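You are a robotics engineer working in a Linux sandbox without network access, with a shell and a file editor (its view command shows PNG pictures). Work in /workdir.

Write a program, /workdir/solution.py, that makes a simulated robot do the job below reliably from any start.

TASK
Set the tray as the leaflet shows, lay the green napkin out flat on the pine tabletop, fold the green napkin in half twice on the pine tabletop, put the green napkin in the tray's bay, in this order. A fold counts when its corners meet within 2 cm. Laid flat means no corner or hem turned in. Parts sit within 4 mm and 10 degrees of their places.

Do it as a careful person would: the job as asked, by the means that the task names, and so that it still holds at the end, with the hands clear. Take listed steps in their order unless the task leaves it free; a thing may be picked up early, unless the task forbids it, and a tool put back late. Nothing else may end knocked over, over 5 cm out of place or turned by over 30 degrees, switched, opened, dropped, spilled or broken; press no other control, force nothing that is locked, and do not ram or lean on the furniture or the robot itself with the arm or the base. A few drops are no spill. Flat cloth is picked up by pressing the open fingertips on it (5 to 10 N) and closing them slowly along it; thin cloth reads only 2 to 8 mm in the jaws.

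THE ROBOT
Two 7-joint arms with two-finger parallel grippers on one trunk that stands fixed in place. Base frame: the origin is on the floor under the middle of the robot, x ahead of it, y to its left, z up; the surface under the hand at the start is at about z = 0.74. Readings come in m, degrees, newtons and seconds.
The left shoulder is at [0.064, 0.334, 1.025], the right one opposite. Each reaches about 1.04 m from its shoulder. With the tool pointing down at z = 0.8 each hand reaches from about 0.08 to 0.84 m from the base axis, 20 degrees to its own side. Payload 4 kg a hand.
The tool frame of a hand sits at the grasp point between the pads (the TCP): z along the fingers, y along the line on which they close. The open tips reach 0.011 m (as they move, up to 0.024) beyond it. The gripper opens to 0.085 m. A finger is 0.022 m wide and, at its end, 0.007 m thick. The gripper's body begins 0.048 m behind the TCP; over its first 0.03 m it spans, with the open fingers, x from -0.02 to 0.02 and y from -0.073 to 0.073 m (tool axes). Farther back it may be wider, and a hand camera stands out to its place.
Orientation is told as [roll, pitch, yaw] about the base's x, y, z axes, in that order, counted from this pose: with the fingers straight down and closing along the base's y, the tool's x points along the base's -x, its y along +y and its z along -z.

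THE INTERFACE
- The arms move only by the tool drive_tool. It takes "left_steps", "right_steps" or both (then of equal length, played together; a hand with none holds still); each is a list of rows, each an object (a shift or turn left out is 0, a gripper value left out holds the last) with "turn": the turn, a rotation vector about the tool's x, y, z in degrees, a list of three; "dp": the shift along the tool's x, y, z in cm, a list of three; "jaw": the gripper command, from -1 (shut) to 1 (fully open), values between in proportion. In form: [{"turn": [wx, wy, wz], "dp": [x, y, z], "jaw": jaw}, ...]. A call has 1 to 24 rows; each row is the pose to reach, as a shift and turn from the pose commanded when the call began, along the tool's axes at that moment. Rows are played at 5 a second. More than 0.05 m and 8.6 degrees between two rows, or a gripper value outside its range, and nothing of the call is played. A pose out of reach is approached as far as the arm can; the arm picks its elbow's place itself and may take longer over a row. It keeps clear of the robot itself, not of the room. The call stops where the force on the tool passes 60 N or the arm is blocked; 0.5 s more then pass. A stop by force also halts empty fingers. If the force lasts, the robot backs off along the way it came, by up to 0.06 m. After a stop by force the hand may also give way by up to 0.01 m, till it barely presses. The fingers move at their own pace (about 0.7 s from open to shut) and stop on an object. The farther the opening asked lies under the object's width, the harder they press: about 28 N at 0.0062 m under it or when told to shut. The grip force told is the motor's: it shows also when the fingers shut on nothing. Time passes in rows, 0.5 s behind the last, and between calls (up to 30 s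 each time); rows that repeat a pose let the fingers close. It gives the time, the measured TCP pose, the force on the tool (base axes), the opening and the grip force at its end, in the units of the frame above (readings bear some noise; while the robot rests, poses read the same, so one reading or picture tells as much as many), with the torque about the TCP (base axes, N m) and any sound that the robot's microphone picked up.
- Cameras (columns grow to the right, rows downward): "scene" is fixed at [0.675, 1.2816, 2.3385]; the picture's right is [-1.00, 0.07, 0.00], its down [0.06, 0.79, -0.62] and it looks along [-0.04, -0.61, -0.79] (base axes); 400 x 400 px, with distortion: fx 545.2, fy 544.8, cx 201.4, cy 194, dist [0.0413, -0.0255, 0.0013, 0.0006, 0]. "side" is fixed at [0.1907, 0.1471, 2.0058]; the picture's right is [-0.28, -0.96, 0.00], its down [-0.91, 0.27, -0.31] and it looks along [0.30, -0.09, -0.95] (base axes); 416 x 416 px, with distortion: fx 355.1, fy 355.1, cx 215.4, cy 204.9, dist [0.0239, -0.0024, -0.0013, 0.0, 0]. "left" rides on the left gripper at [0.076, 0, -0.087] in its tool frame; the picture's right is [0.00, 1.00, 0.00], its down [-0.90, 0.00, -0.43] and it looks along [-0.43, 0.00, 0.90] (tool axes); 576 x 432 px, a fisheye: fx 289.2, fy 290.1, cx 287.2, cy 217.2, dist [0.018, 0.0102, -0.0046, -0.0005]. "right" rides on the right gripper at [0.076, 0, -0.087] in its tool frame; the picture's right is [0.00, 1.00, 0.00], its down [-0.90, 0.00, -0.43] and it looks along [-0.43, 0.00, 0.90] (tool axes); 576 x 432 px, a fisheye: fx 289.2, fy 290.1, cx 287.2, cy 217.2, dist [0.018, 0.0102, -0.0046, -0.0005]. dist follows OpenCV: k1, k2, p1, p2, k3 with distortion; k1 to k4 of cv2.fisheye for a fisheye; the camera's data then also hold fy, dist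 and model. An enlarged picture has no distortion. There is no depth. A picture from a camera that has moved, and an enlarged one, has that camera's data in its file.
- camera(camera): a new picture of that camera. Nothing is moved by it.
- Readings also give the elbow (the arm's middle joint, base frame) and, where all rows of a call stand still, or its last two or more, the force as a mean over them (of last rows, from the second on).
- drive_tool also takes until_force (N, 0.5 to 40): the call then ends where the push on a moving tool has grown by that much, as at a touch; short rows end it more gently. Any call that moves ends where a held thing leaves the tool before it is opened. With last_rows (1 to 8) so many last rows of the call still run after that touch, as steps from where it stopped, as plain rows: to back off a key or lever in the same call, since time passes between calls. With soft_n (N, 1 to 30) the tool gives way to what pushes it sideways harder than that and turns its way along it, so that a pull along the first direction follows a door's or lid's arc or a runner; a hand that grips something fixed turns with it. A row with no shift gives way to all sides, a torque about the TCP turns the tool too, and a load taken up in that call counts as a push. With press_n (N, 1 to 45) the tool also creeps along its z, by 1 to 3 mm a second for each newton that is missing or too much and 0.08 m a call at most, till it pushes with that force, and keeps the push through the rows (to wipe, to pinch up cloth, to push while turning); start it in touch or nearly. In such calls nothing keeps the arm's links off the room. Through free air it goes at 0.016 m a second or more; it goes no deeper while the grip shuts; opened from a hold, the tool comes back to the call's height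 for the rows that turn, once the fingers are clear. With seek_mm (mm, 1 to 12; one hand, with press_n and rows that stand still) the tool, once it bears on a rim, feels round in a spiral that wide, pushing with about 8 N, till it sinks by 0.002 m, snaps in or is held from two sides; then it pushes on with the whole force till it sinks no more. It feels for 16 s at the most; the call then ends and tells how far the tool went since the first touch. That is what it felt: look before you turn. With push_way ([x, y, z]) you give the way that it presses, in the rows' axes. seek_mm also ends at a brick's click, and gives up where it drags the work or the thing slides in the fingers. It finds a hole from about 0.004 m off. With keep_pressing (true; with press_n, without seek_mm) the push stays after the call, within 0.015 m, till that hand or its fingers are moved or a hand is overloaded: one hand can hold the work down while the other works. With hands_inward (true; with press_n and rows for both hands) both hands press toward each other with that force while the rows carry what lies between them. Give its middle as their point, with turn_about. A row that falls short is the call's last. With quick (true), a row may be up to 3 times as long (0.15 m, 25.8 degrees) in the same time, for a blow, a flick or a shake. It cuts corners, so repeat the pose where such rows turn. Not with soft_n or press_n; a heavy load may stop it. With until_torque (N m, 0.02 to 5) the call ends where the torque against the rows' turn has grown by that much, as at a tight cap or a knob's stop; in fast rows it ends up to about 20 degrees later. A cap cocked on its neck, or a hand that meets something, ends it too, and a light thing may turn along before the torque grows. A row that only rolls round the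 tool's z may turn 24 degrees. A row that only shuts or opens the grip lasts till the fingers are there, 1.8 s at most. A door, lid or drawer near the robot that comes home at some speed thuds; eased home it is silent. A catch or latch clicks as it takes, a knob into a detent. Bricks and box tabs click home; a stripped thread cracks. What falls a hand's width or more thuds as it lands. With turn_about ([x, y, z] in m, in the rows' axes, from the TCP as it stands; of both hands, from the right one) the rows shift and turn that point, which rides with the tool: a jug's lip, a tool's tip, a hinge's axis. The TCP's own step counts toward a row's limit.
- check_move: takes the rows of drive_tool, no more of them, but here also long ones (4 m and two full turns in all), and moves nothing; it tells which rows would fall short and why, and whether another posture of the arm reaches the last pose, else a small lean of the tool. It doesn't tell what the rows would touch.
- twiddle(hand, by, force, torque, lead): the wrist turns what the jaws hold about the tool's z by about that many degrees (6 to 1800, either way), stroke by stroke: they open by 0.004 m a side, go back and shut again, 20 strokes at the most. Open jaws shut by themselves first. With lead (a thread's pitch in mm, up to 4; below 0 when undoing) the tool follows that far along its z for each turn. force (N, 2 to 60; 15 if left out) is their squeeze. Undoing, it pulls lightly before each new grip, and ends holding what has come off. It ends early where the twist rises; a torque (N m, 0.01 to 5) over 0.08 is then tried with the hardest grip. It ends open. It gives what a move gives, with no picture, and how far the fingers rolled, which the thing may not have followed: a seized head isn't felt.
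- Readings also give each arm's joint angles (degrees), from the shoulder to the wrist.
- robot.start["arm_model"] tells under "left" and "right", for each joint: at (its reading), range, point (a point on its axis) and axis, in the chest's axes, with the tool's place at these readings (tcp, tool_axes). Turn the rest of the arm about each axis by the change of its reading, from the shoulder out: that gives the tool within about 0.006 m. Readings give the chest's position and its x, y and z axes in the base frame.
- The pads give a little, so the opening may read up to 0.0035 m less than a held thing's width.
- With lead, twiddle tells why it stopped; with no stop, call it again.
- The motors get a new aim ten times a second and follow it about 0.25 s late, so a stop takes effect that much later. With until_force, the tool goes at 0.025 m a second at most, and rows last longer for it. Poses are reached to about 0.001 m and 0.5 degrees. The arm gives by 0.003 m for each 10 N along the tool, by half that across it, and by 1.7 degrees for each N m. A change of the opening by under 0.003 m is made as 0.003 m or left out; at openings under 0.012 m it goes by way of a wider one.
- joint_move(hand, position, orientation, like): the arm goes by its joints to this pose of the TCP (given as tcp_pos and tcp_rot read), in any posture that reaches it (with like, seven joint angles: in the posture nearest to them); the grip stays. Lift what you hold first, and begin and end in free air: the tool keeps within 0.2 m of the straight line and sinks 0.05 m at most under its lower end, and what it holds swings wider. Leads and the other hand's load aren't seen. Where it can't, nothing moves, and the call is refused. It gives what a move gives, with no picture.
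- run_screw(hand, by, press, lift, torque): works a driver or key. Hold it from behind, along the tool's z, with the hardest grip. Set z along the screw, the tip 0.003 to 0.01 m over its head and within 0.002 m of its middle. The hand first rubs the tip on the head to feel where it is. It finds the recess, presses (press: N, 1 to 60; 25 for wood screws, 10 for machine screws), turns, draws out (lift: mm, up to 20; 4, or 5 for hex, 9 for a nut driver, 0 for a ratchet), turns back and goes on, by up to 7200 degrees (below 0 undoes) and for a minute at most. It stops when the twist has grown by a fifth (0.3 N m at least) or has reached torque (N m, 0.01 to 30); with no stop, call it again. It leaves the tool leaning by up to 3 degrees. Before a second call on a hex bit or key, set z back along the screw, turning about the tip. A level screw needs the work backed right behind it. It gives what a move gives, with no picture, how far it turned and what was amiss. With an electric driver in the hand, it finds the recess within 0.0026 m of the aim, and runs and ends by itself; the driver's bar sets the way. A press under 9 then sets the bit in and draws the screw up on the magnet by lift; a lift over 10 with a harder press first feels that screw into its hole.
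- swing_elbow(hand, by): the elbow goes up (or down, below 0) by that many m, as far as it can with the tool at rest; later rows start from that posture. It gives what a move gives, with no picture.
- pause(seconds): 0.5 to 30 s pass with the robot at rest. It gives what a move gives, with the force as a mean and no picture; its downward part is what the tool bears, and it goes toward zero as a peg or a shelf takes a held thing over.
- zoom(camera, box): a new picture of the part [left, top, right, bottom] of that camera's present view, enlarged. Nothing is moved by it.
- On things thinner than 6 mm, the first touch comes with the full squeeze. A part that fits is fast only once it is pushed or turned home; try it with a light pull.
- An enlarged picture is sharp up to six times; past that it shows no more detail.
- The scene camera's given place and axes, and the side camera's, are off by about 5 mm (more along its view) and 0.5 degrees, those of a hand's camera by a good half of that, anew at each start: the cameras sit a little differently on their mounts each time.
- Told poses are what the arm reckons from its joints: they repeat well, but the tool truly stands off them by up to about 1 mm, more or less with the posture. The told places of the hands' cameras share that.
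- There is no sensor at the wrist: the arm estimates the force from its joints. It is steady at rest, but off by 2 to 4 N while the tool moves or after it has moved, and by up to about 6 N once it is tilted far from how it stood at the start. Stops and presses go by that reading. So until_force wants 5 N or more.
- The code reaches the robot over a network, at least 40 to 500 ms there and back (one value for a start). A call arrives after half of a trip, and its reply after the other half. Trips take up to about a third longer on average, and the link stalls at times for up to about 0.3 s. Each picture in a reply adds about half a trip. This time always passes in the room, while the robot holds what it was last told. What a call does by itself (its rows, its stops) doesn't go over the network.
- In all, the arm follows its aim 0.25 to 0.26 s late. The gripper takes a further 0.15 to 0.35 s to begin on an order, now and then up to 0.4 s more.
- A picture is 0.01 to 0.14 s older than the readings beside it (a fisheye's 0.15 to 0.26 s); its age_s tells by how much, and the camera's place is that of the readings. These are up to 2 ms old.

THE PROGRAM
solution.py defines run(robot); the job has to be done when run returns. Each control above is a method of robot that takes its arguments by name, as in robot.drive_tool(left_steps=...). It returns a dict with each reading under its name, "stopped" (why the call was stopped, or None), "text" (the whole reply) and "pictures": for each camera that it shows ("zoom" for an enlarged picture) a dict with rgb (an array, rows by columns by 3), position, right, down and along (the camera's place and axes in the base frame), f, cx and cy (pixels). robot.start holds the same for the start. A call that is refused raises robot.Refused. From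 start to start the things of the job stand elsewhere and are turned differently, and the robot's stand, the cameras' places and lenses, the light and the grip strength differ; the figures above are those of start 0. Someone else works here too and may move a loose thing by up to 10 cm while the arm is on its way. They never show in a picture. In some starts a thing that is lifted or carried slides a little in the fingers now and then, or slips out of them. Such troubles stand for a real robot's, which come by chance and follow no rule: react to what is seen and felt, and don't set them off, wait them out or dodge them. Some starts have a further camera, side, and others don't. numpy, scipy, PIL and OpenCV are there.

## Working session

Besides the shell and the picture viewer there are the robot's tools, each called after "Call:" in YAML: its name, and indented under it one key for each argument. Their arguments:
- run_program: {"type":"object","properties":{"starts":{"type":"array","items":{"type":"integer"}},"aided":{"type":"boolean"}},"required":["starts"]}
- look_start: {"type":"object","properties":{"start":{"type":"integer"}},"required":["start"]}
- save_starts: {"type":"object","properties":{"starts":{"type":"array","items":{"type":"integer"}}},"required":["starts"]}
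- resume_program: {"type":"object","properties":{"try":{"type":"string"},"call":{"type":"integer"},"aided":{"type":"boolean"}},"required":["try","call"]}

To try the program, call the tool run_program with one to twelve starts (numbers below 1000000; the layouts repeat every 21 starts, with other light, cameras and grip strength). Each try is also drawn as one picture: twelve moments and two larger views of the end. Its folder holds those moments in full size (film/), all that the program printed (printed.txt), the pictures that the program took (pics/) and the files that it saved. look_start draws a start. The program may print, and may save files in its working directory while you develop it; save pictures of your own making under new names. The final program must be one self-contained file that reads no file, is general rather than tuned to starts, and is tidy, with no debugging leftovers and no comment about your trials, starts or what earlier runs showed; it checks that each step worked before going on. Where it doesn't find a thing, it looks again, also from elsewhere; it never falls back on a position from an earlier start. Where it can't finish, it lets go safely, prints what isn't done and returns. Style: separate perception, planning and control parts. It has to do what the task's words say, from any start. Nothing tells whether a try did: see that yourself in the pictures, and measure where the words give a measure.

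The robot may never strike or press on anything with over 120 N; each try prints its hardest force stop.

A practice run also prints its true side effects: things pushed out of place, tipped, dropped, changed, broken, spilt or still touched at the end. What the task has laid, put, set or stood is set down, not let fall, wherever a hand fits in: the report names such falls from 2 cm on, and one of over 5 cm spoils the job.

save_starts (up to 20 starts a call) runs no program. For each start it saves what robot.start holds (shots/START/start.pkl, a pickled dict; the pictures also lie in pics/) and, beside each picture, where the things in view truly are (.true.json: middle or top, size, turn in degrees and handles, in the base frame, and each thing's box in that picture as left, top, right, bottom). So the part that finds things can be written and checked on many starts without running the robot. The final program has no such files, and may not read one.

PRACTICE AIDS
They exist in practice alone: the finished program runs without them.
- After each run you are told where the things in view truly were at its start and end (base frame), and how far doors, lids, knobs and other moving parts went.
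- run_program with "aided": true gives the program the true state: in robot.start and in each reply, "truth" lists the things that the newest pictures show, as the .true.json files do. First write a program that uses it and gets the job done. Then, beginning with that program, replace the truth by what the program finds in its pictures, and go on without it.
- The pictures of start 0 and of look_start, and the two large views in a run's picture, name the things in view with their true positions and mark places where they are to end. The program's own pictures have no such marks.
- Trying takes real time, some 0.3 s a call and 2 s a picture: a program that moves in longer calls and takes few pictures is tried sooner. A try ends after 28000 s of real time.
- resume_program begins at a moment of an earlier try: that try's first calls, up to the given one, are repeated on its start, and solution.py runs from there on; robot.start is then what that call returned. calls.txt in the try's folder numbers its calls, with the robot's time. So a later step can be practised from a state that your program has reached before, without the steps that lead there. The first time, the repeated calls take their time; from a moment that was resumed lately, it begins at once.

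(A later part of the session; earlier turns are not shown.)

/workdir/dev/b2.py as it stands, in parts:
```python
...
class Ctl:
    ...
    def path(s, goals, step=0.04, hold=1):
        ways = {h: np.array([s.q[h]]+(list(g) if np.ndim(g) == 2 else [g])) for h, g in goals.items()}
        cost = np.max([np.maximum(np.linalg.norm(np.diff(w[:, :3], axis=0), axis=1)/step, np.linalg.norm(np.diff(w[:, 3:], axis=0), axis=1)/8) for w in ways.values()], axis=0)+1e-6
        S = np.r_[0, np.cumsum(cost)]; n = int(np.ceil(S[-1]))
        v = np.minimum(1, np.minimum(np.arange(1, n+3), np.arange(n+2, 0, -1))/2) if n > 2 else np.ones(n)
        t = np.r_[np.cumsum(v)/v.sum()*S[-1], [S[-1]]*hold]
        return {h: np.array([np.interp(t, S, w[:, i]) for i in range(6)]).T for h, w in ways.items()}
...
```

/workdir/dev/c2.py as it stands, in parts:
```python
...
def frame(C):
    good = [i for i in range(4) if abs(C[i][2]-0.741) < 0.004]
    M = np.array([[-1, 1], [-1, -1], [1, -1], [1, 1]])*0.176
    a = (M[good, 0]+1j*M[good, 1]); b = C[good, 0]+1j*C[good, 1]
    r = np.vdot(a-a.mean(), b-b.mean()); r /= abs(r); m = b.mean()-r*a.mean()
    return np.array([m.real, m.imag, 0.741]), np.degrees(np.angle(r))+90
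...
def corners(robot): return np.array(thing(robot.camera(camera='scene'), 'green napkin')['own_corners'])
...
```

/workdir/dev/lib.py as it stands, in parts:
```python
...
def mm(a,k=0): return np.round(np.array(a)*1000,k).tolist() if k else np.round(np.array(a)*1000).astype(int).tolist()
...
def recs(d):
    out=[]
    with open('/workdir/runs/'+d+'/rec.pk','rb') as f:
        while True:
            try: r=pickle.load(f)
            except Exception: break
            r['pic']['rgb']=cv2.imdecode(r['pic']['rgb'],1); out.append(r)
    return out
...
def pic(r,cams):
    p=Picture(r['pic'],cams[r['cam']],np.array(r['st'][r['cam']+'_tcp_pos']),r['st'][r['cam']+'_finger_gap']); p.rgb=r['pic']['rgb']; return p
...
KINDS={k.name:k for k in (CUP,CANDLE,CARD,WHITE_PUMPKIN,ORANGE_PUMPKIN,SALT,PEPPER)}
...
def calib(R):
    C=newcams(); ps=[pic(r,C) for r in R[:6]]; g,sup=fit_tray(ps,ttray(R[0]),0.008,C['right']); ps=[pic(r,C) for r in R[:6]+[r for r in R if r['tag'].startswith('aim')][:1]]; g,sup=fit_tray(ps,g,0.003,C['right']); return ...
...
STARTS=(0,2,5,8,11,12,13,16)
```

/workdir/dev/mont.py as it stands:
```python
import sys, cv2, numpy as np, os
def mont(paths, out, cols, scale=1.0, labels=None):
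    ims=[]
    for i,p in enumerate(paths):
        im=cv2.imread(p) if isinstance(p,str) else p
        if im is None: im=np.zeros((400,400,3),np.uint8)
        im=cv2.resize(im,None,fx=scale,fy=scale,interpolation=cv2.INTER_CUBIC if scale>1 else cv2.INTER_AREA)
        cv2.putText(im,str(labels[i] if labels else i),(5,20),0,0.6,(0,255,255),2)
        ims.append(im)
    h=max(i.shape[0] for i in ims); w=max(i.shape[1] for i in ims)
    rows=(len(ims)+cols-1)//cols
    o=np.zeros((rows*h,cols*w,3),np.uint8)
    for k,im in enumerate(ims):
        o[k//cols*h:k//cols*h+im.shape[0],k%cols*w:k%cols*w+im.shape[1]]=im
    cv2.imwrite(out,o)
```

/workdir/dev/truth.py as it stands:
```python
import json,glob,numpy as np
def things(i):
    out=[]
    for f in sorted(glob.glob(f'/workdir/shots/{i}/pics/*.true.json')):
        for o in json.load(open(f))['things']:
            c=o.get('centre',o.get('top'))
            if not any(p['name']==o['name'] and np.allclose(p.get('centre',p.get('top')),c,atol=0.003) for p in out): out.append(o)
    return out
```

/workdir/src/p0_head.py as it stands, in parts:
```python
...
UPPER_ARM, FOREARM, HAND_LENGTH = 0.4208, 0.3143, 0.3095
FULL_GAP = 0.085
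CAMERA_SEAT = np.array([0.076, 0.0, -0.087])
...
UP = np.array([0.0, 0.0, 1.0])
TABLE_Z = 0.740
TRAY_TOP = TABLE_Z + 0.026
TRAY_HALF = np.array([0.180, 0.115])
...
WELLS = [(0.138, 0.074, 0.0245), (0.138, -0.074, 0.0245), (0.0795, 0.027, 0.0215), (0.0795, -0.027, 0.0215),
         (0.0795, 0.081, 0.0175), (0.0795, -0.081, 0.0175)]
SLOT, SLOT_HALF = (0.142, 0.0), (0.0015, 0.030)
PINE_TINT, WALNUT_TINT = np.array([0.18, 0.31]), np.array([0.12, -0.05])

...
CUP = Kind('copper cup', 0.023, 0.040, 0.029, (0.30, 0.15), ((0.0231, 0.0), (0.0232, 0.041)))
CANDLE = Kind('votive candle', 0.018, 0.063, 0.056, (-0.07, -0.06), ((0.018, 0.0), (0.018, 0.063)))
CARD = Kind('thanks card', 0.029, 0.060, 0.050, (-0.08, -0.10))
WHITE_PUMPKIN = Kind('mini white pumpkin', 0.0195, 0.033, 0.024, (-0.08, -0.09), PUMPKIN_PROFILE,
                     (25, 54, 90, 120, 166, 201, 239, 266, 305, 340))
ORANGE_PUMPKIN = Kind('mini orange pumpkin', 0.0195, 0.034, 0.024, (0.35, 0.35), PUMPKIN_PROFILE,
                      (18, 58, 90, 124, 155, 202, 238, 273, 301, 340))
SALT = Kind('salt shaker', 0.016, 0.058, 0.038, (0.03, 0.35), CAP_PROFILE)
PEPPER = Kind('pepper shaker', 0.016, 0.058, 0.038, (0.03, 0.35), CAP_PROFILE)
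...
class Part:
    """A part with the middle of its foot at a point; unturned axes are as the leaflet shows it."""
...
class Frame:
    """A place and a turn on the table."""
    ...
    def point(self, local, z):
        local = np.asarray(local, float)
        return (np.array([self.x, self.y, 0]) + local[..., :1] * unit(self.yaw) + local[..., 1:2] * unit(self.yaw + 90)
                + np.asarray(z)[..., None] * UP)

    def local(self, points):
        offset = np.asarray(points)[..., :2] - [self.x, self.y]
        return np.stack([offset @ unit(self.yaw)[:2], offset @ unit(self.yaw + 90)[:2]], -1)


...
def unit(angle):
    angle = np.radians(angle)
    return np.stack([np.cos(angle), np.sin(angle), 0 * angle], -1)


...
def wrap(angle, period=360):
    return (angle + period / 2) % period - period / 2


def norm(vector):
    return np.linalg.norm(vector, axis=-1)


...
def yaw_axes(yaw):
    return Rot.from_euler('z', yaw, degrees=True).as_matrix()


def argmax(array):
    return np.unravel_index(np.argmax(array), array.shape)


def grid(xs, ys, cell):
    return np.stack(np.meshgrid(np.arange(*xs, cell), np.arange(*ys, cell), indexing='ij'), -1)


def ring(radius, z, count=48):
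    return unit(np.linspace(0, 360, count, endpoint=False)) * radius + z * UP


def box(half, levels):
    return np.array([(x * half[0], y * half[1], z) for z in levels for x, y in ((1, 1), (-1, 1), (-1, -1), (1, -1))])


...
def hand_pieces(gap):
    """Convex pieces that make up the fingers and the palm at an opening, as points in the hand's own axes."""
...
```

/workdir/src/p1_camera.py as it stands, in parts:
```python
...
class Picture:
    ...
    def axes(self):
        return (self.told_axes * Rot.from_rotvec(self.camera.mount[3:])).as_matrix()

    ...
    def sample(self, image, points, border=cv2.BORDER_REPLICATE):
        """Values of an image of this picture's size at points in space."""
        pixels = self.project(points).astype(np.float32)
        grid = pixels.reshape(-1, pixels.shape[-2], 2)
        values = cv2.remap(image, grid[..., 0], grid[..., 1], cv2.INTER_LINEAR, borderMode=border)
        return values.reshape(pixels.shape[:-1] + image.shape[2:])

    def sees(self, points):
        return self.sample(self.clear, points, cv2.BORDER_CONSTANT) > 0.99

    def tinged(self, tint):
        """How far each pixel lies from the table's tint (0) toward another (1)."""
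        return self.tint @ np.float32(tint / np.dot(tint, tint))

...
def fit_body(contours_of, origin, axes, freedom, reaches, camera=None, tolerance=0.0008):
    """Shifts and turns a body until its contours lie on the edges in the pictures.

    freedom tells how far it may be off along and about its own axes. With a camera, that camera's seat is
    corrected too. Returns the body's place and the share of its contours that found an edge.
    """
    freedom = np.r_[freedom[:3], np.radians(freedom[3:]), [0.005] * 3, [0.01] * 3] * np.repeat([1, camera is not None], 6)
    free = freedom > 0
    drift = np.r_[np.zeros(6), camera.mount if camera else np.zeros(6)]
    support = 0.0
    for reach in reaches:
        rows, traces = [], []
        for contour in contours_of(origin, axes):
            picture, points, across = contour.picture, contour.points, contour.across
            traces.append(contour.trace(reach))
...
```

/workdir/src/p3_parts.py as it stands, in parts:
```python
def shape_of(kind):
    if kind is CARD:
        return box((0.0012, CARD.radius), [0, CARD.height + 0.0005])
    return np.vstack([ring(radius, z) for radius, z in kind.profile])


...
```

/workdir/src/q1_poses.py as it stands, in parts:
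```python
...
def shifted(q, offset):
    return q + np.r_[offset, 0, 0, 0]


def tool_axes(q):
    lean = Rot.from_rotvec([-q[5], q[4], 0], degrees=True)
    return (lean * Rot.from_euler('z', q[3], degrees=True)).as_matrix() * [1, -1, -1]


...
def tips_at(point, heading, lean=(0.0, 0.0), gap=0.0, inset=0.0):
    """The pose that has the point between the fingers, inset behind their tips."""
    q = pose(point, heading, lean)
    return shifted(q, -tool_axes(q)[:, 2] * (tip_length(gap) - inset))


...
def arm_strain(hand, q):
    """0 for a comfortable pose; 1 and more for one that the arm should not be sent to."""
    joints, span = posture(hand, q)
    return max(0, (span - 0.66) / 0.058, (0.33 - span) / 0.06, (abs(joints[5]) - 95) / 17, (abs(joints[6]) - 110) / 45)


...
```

View /workdir/runs/027_start11/film.png

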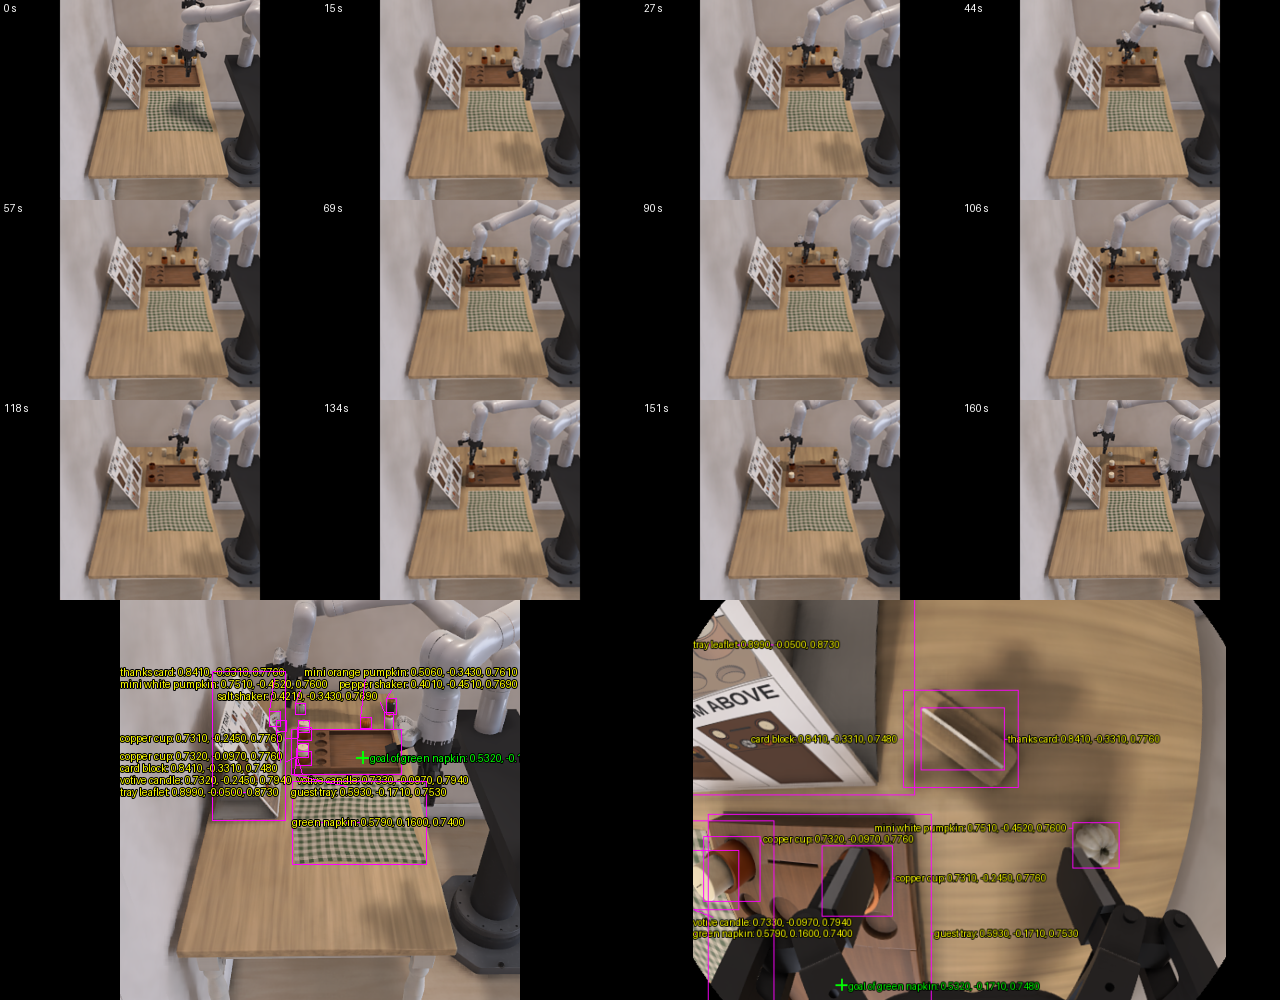

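```bash
cd /workdir && cat >> src/p2_tray.py <<'EOF'


def find_leaflet(picture, tray):
    """The near right corner of the leaflet's stand behind the tray, or None."""
    cells = tray.point(grid((0.185, 0.42), (-0.30, 0.30), 0.002), TABLE_Z)
    paper = ndimage.binary_opening((picture.sample(picture.tinged(PAPER_TINT), cells) > 0.4) & picture.sees(cells), np.ones((4, 4)))
    patches, count = ndimage.label(paper)
    sizes = np.bincount(patches.ravel())[1:]
    if not count or sizes.max() < 1500:
        return None
    corner = np.percentile(tray.local(cells[patches == sizes.argmax() + 1]), 0.3, axis=0) - 0.002
    return Frame(*tray.point(corner, 0)[:2], tray.yaw)
EOF
python3 - <<'EOF'
s=open('/workdir/src/p0_head.py').read()
s=s.replace("PINE_TINT, WALNUT_TINT = np.array([0.18, 0.31]), np.array([0.12, -0.05])","LEAFLET_HALF, LEAFLET_HEIGHT = np.array([0.097, 0.210]), 0.265\nPINE_TINT, WALNUT_TINT, PAPER_TINT = np.array([0.18, 0.31]), np.array([0.12, -0.05]), np.array([-0.12, -0.20])")
open('/workdir/src/p0_head.py','w').write(s)
s=open('/workdir/src/p1_camera.py').read()
s=s.replace("[0.005] * 3, [0.01] * 3]","[0.0015] * 3, [0.002] * 3]")
open('/workdir/src/p1_camera.py','w').write(s)
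EOF
cat > src/q2_grasps.py <<'EOF'


def hand_points(gap):
    """Points on the outside of the hand, its camera and the wrist, in the hand's own axes."""
    wrist = [ring(radius, -back, 12) for back, radius in ((0.10, 0.05), (0.14, 0.055), (0.19, 0.065), (0.25, 0.05), (0.31, 0.06))]
    return np.vstack(hand_pieces(gap) + wrist + [CAMERA_SEAT + box((0.023, 0.022), [-0.03, 0.015])])


@dataclass(frozen=True)
class Solid:
    """An upright box with rounded corners. Without sides it is a cylinder, with a taper a wedge."""
    frame: Frame
    half: tuple
    radius: float
    top: float
    taper: float = 0.0

    def distance(self, points):
        outside = abs(self.frame.local(points)) - self.half
        outside[..., 0] = (outside[..., 0] + self.taper * (points[..., 2] - TABLE_Z)) / np.hypot(1, self.taper)
        flat = norm(np.maximum(outside, 0)) + np.minimum(outside.max(-1), 0) - self.radius
        above = points[..., 2] - self.top
        return np.hypot(np.maximum(flat, 0), np.maximum(above, 0)) + np.minimum(np.maximum(flat, above), 0)


def solid_of(part):
    top = part.points(shape_of(part.kind))[:, 2].max()
    if part.kind is CARD:
        return Solid(Frame(*part.foot[:2], part.yaw), (0.001, CARD.radius), 0, top)
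    return Solid(Frame(*part.foot[:2], 0), (0, 0), part.kind.radius, top)


def fixtures(tray, leaflet, wall_y):
    """The tray, the leaflet behind it and the wall at the table's right end."""
    middle = Frame(*leaflet.point(LEAFLET_HALF, 0)[:2], leaflet.yaw)
    return [Solid(tray, TRAY_HALF, 0, TRAY_TOP), Solid(Frame(0, wall_y - 1, 0), (2, 1), 0, 2),
            Solid(middle, LEAFLET_HALF, 0, TABLE_Z + LEAFLET_HEIGHT, LEAFLET_HALF[0] / LEAFLET_HEIGHT)]


def clearance(q, outline, solids):
    points = q[:3] + outline @ tool_axes(q).T
    return min(points[:, 2].min() - TABLE_Z + 0.008, *(solid.distance(points).min() for solid in solids))


@dataclass(frozen=True)
class Grasp:
    """How the hand stands to a part: its heading at the pick, its pitch, and its turn on the way."""
    heading: float
    pitch: float
    turn: float


def open_gap(kind):
    return 2 * kind.radius + (0.009 if kind is CARD else 0.012)


def loose_gap(kind):
    return 2 * kind.radius + 0.006


def holding_pose(part, heading, pitch):
    return tips_at(part.foot + part.kind.grip * UP, heading, pitch * unit(heading), 2 * part.kind.radius, inset=0.011)


def stance_cost(part, heading, pitch, outline, solids):
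    """How awkward it is to hold a part thus; infinite where the arm or the neighbours forbid it."""
    q = holding_pose(part, heading, pitch)
    strain = max(arm_strain('right', shifted(q, rise * UP)) for rise in (0, CARRY_RISE))
    if strain >= 1:
        return np.inf
    room = clearance(q, outline, solids)
    return np.inf if room < 0.002 else strain ** 2 + 4 * max(0, 1 - room / 0.012) ** 2


def plan_grasp(part, goal, solids):
    """The least awkward grasp that serves both to pick a part up and to set it down at its goal, or None."""
    skews = np.zeros(34)
    headings = np.r_[-150:181:10]
    if part.kind is CARD:
        skews = np.tile([0, -6, 6, -12, 12], 3)
        headings = part.yaw + np.repeat([-180, 0, 180], 5) + skews
    pick_outline, place_outline = hand_points(open_gap(part.kind)), hand_points(loose_gap(part.kind))
    turn = wrap(goal.yaw - part.yaw)
    turns = [turn, turn - 360 * np.sign(turn)] if part.kind is CARD or part.kind.grooves else [None]
    best, least = None, np.inf
    for pitch in (0, -10, -20, 10, -28, 20, -35, -42, 30, -50, -57):
        cost = (pitch / 25) ** 2 * (2 if pitch > 0 else 1)
        if cost >= least:
            continue
        picks = np.array([stance_cost(part, heading, pitch, pick_outline, solids) for heading in headings]) + (skews / 6) ** 2
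        for turn in turns:
            ends = headings + (turn or 0)
            places = np.array([stance_cost(goal, heading, pitch, place_outline, solids) for heading in ends])
            total = cost + picks[:, None] + places + (abs(ends - headings[:, None]) + abs(ends - goal.yaw)) / 200
            if turn is not None:
                total = np.where(np.eye(len(headings)), total, np.inf)
            i, j = argmax(-total)
            if total[i, j] < least:
                best, least = Grasp(headings[i], pitch, ends[j] - headings[i]), total[i, j]
    return best, least
EOF
sed -i 's/^FULL_GAP = 0.085/FULL_GAP = 0.085\nCARRY_RISE = 0.09/' src/p0_head.py
cat > dev/t9.py <<'EOF'
import sys,time; sys.path.insert(0,'/workdir/dev')
from lib import *
from truth import things
for s in STARTS:
    R=recs('027_start%d'%s); C,g=calib(R); l=find_leaflet(pic(R[2],C),g); print(s,l and mm(g.local([l.x,l.y])),mm(C['right'].mount,1))
jobs=[(CUP,WELLS[0]),(CUP,WELLS[1]),(CANDLE,WELLS[0]),(CANDLE,WELLS[1]),(CARD,SLOT),(WHITE_PUMPKIN,WELLS[2]),(ORANGE_PUMPKIN,WELLS[3]),(SALT,WELLS[4]),(PEPPER,WELLS[5])]
for s in range(21):
    T=things(s); t=[o for o in T if o['name']=='guest tray'][0]['centre']; tray=Frame(t[0],t[1],0); ly=-0.014 if s==13 else -0.035 if s==1 else -0.103 if s==19 else -0.09
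    parts=[Part(KINDS[o['name']],np.r_[o['centre'][:2],o['foot_top_z'][0]],yaw_axes(wrap(o['yaw']+90))) for o in T if o['name'] in KINDS]
    card=[p for p in parts if p.kind is CARD][0]
    fixed=fixtures(tray,Frame(t[0]+.206,t[1]+ly,0),t[1]-.47)+[Solid(Frame(*card.foot[:2],card.yaw),(.0175,.045),0,.756)]; done=[]; out=[]; t0=time.time()
    for kind,w in jobs:
        c=[p for p in parts if p.kind is kind]
        if not c: out.append('-'); continue
        part=min(c,key=lambda p:p.foot[0]); parts.remove(part); goal=Part(kind,tray.point(w[:2],.76 if kind is CANDLE else .756),np.eye(3))
        g,cost=plan_grasp(part,goal,fixed+[solid_of(p) for p in parts+done]); done.append(goal); out.append('NONE' if g is None else '%d/%d/%d:%.0f'%(g.heading-(part.yaw if kind is CARD else 0),g.pitch,g.turn,cost))
    print(s,*out,round(time.time()-t0,1))
EOF
python3 dev/t9.py
```

```text
0 [203, -88] [0.4, 3.3, -8.6, 5.1, 5.4, 0.6]
2 [205, -90] [0.3, -0.9, -6.4, 2.0, 0.6, -4.2]
5 [205, -88] [2.7, 4.2, -2.8, 1.0, 7.8, -3.0]
8 [197, -142] [1.5, -1.1, 0.4, 0.7, 3.8, -0.9]
11 [203, -90] [-3.3, -2.2, 5.8, -2.1, 3.5, -1.0]
12 [203, -90] [-2.5, -1.2, -6.3, 0.1, 3.4, 2.3]
13 [199, -14] [-1.4, -0.6, -0.3, -3.9, 4.4, 0.4]
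16 [205, -90] [0.6, -1.2, -5.3, -1.7, 1.0, -1.5]
0 20/0/-20:1 10/-10/-10:1 0/0/0:1 0/0/0:0 0/0/-5:0 0/0/3:2 -30/0/-9:2 -50/0/0:0 50/0/0:0 3.4
1 0/-20/0:2 0/-10/0:1 40/-20/-10:2 0/-10/0:1 0/-20/-3:1 70/0/-164:4 -50/0/14:2 0/-10/0:1 50/0/0:0 3.8
2 30/-28/0:3 0/-20/0:2 -40/-28/60:3 10/-20/0:2 0/-28/11:2 -40/-10/55:4 -10/-10/15:3 40/-20/0:1 50/-10/0:1 4.5
3 20/-20/0:2 10/-10/0:2 20/-20/0:3 0/-42/0:5 0/-20/20:1 -120/-10/182:5 60/-10/3:3 40/-20/0:1 50/-10/0:0 4.5
4 0/-10/0:1 0/-20/0:2 0/-10/0:1 0/0/0:0 0/-10/-21:0 50/0/-46:2 -60/0/23:2 -50/0/0:0 50/0/0:1 4.1
5 20/-20/0:2 0/-20/0:2 20/-20/0:3 0/-20/0:2 0/-28/-34:2 110/-10/-114:4 50/-10/-4:3 0/-20/0:1 0/-10/0:1 4.2
6 0/-10/0:1 30/0/-30:1 0/-10/0:1 0/-10/0:1 0/-10/3:0 -80/0/83:2 -30/0/-8:2 -10/-20/0:1 50/0/0:0 3.7
7 -70/-10/70:1 0/0/0:0 10/-10/0:1 -130/20/20:3 0/-10/1:0 120/0/-123:2 -40/0/2:2 -50/-10/0:1 50/0/0:0 3.5
8 0/-10/0:1 0/0/0:1 0/-10/0:1 -10/-20/0:3 0/-10/22:0 -20/0/22:2 -40/0/2:2 -50/0/0:0 50/0/0:0 3.4
9 0/-10/0:1 0/0/0:0 0/-10/0:1 0/0/0:0 0/-10/26:0 80/0/-167:3 -30/0/-5:2 -50/0/0:0 50/0/0:0 2.3
10 20/0/-20:1 0/-10/0:1 0/-10/0:1 0/0/0:0 0/0/-8:0 60/0/-64:2 -30/0/-8:2 -40/10/0:1 50/0/0:0 3.4
11 0/-10/0:1 0/0/0:1 0/-10/0:1 0/-10/0:1 NONE 140/0/-136:3 -40/0/3:2 -50/-10/0:0 50/0/0:0 3.8
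12 0/0/0:0 -70/0/0:1 0/0/0:0 0/0/0:0 0/0/1:0 -150/0/172:3 -60/0/16:2 -50/0/0:0 50/0/0:0 3.6
13 0/-10/0:1 0/-10/0:1 10/-10/0:1 0/0/0:0 0/-20/36:1 80/0/-162:3 -30/0/-7:2 -50/-10/0:1 50/0/0:0 3.8
14 10/-10/0:1 0/-20/0:2 10/-10/0:1 0/-10/0:1 0/-10/6:0 -60/0/55:2 -30/0/-9:2 0/-10/0:1 50/0/0:0 4.0
15 60/-10/-30:1 0/0/0:0 10/-10/0:1 0/-20/0:3 0/-10/19:0 -50/0/54:2 -40/0/5:2 -50/-10/0:1 50/0/0:0 3.5
16 0/0/0:1 0/0/0:0 0/0/0:1 0/0/0:0 0/0/0:0 60/0/-65:2 -60/0/22:2 -50/0/0:0 0/10/0:1 2.5
17 0/-10/0:1 0/0/0:0 60/-10/-30:1 0/-20/0:3 0/-10/24:0 -20/-10/120:4 -20/0/-16:2 -50/-10/0:1 50/0/0:0 3.2
18 50/-20/-20:2 10/-10/0:2 10/-20/10:3 0/-28/0:3 0/-20/-2:1 -120/-10/155:4 10/-10/-8:3 40/-20/0:1 50/-10/0:0 4.3
19 0/-10/0:1 -140/10/40:2 70/-10/-40:1 0/-10/0:1 0/-10/-39:0 20/0/-21:2 -30/0/-11:2 -50/0/0:1 50/0/0:0 3.9
20 0/-10/0:1 0/-10/0:1 0/0/0:1 0/0/0:0 0/-10/6:0 120/0/-137:3 -70/0/30:2 -50/-10/0:0 50/0/0:0 3.8
```

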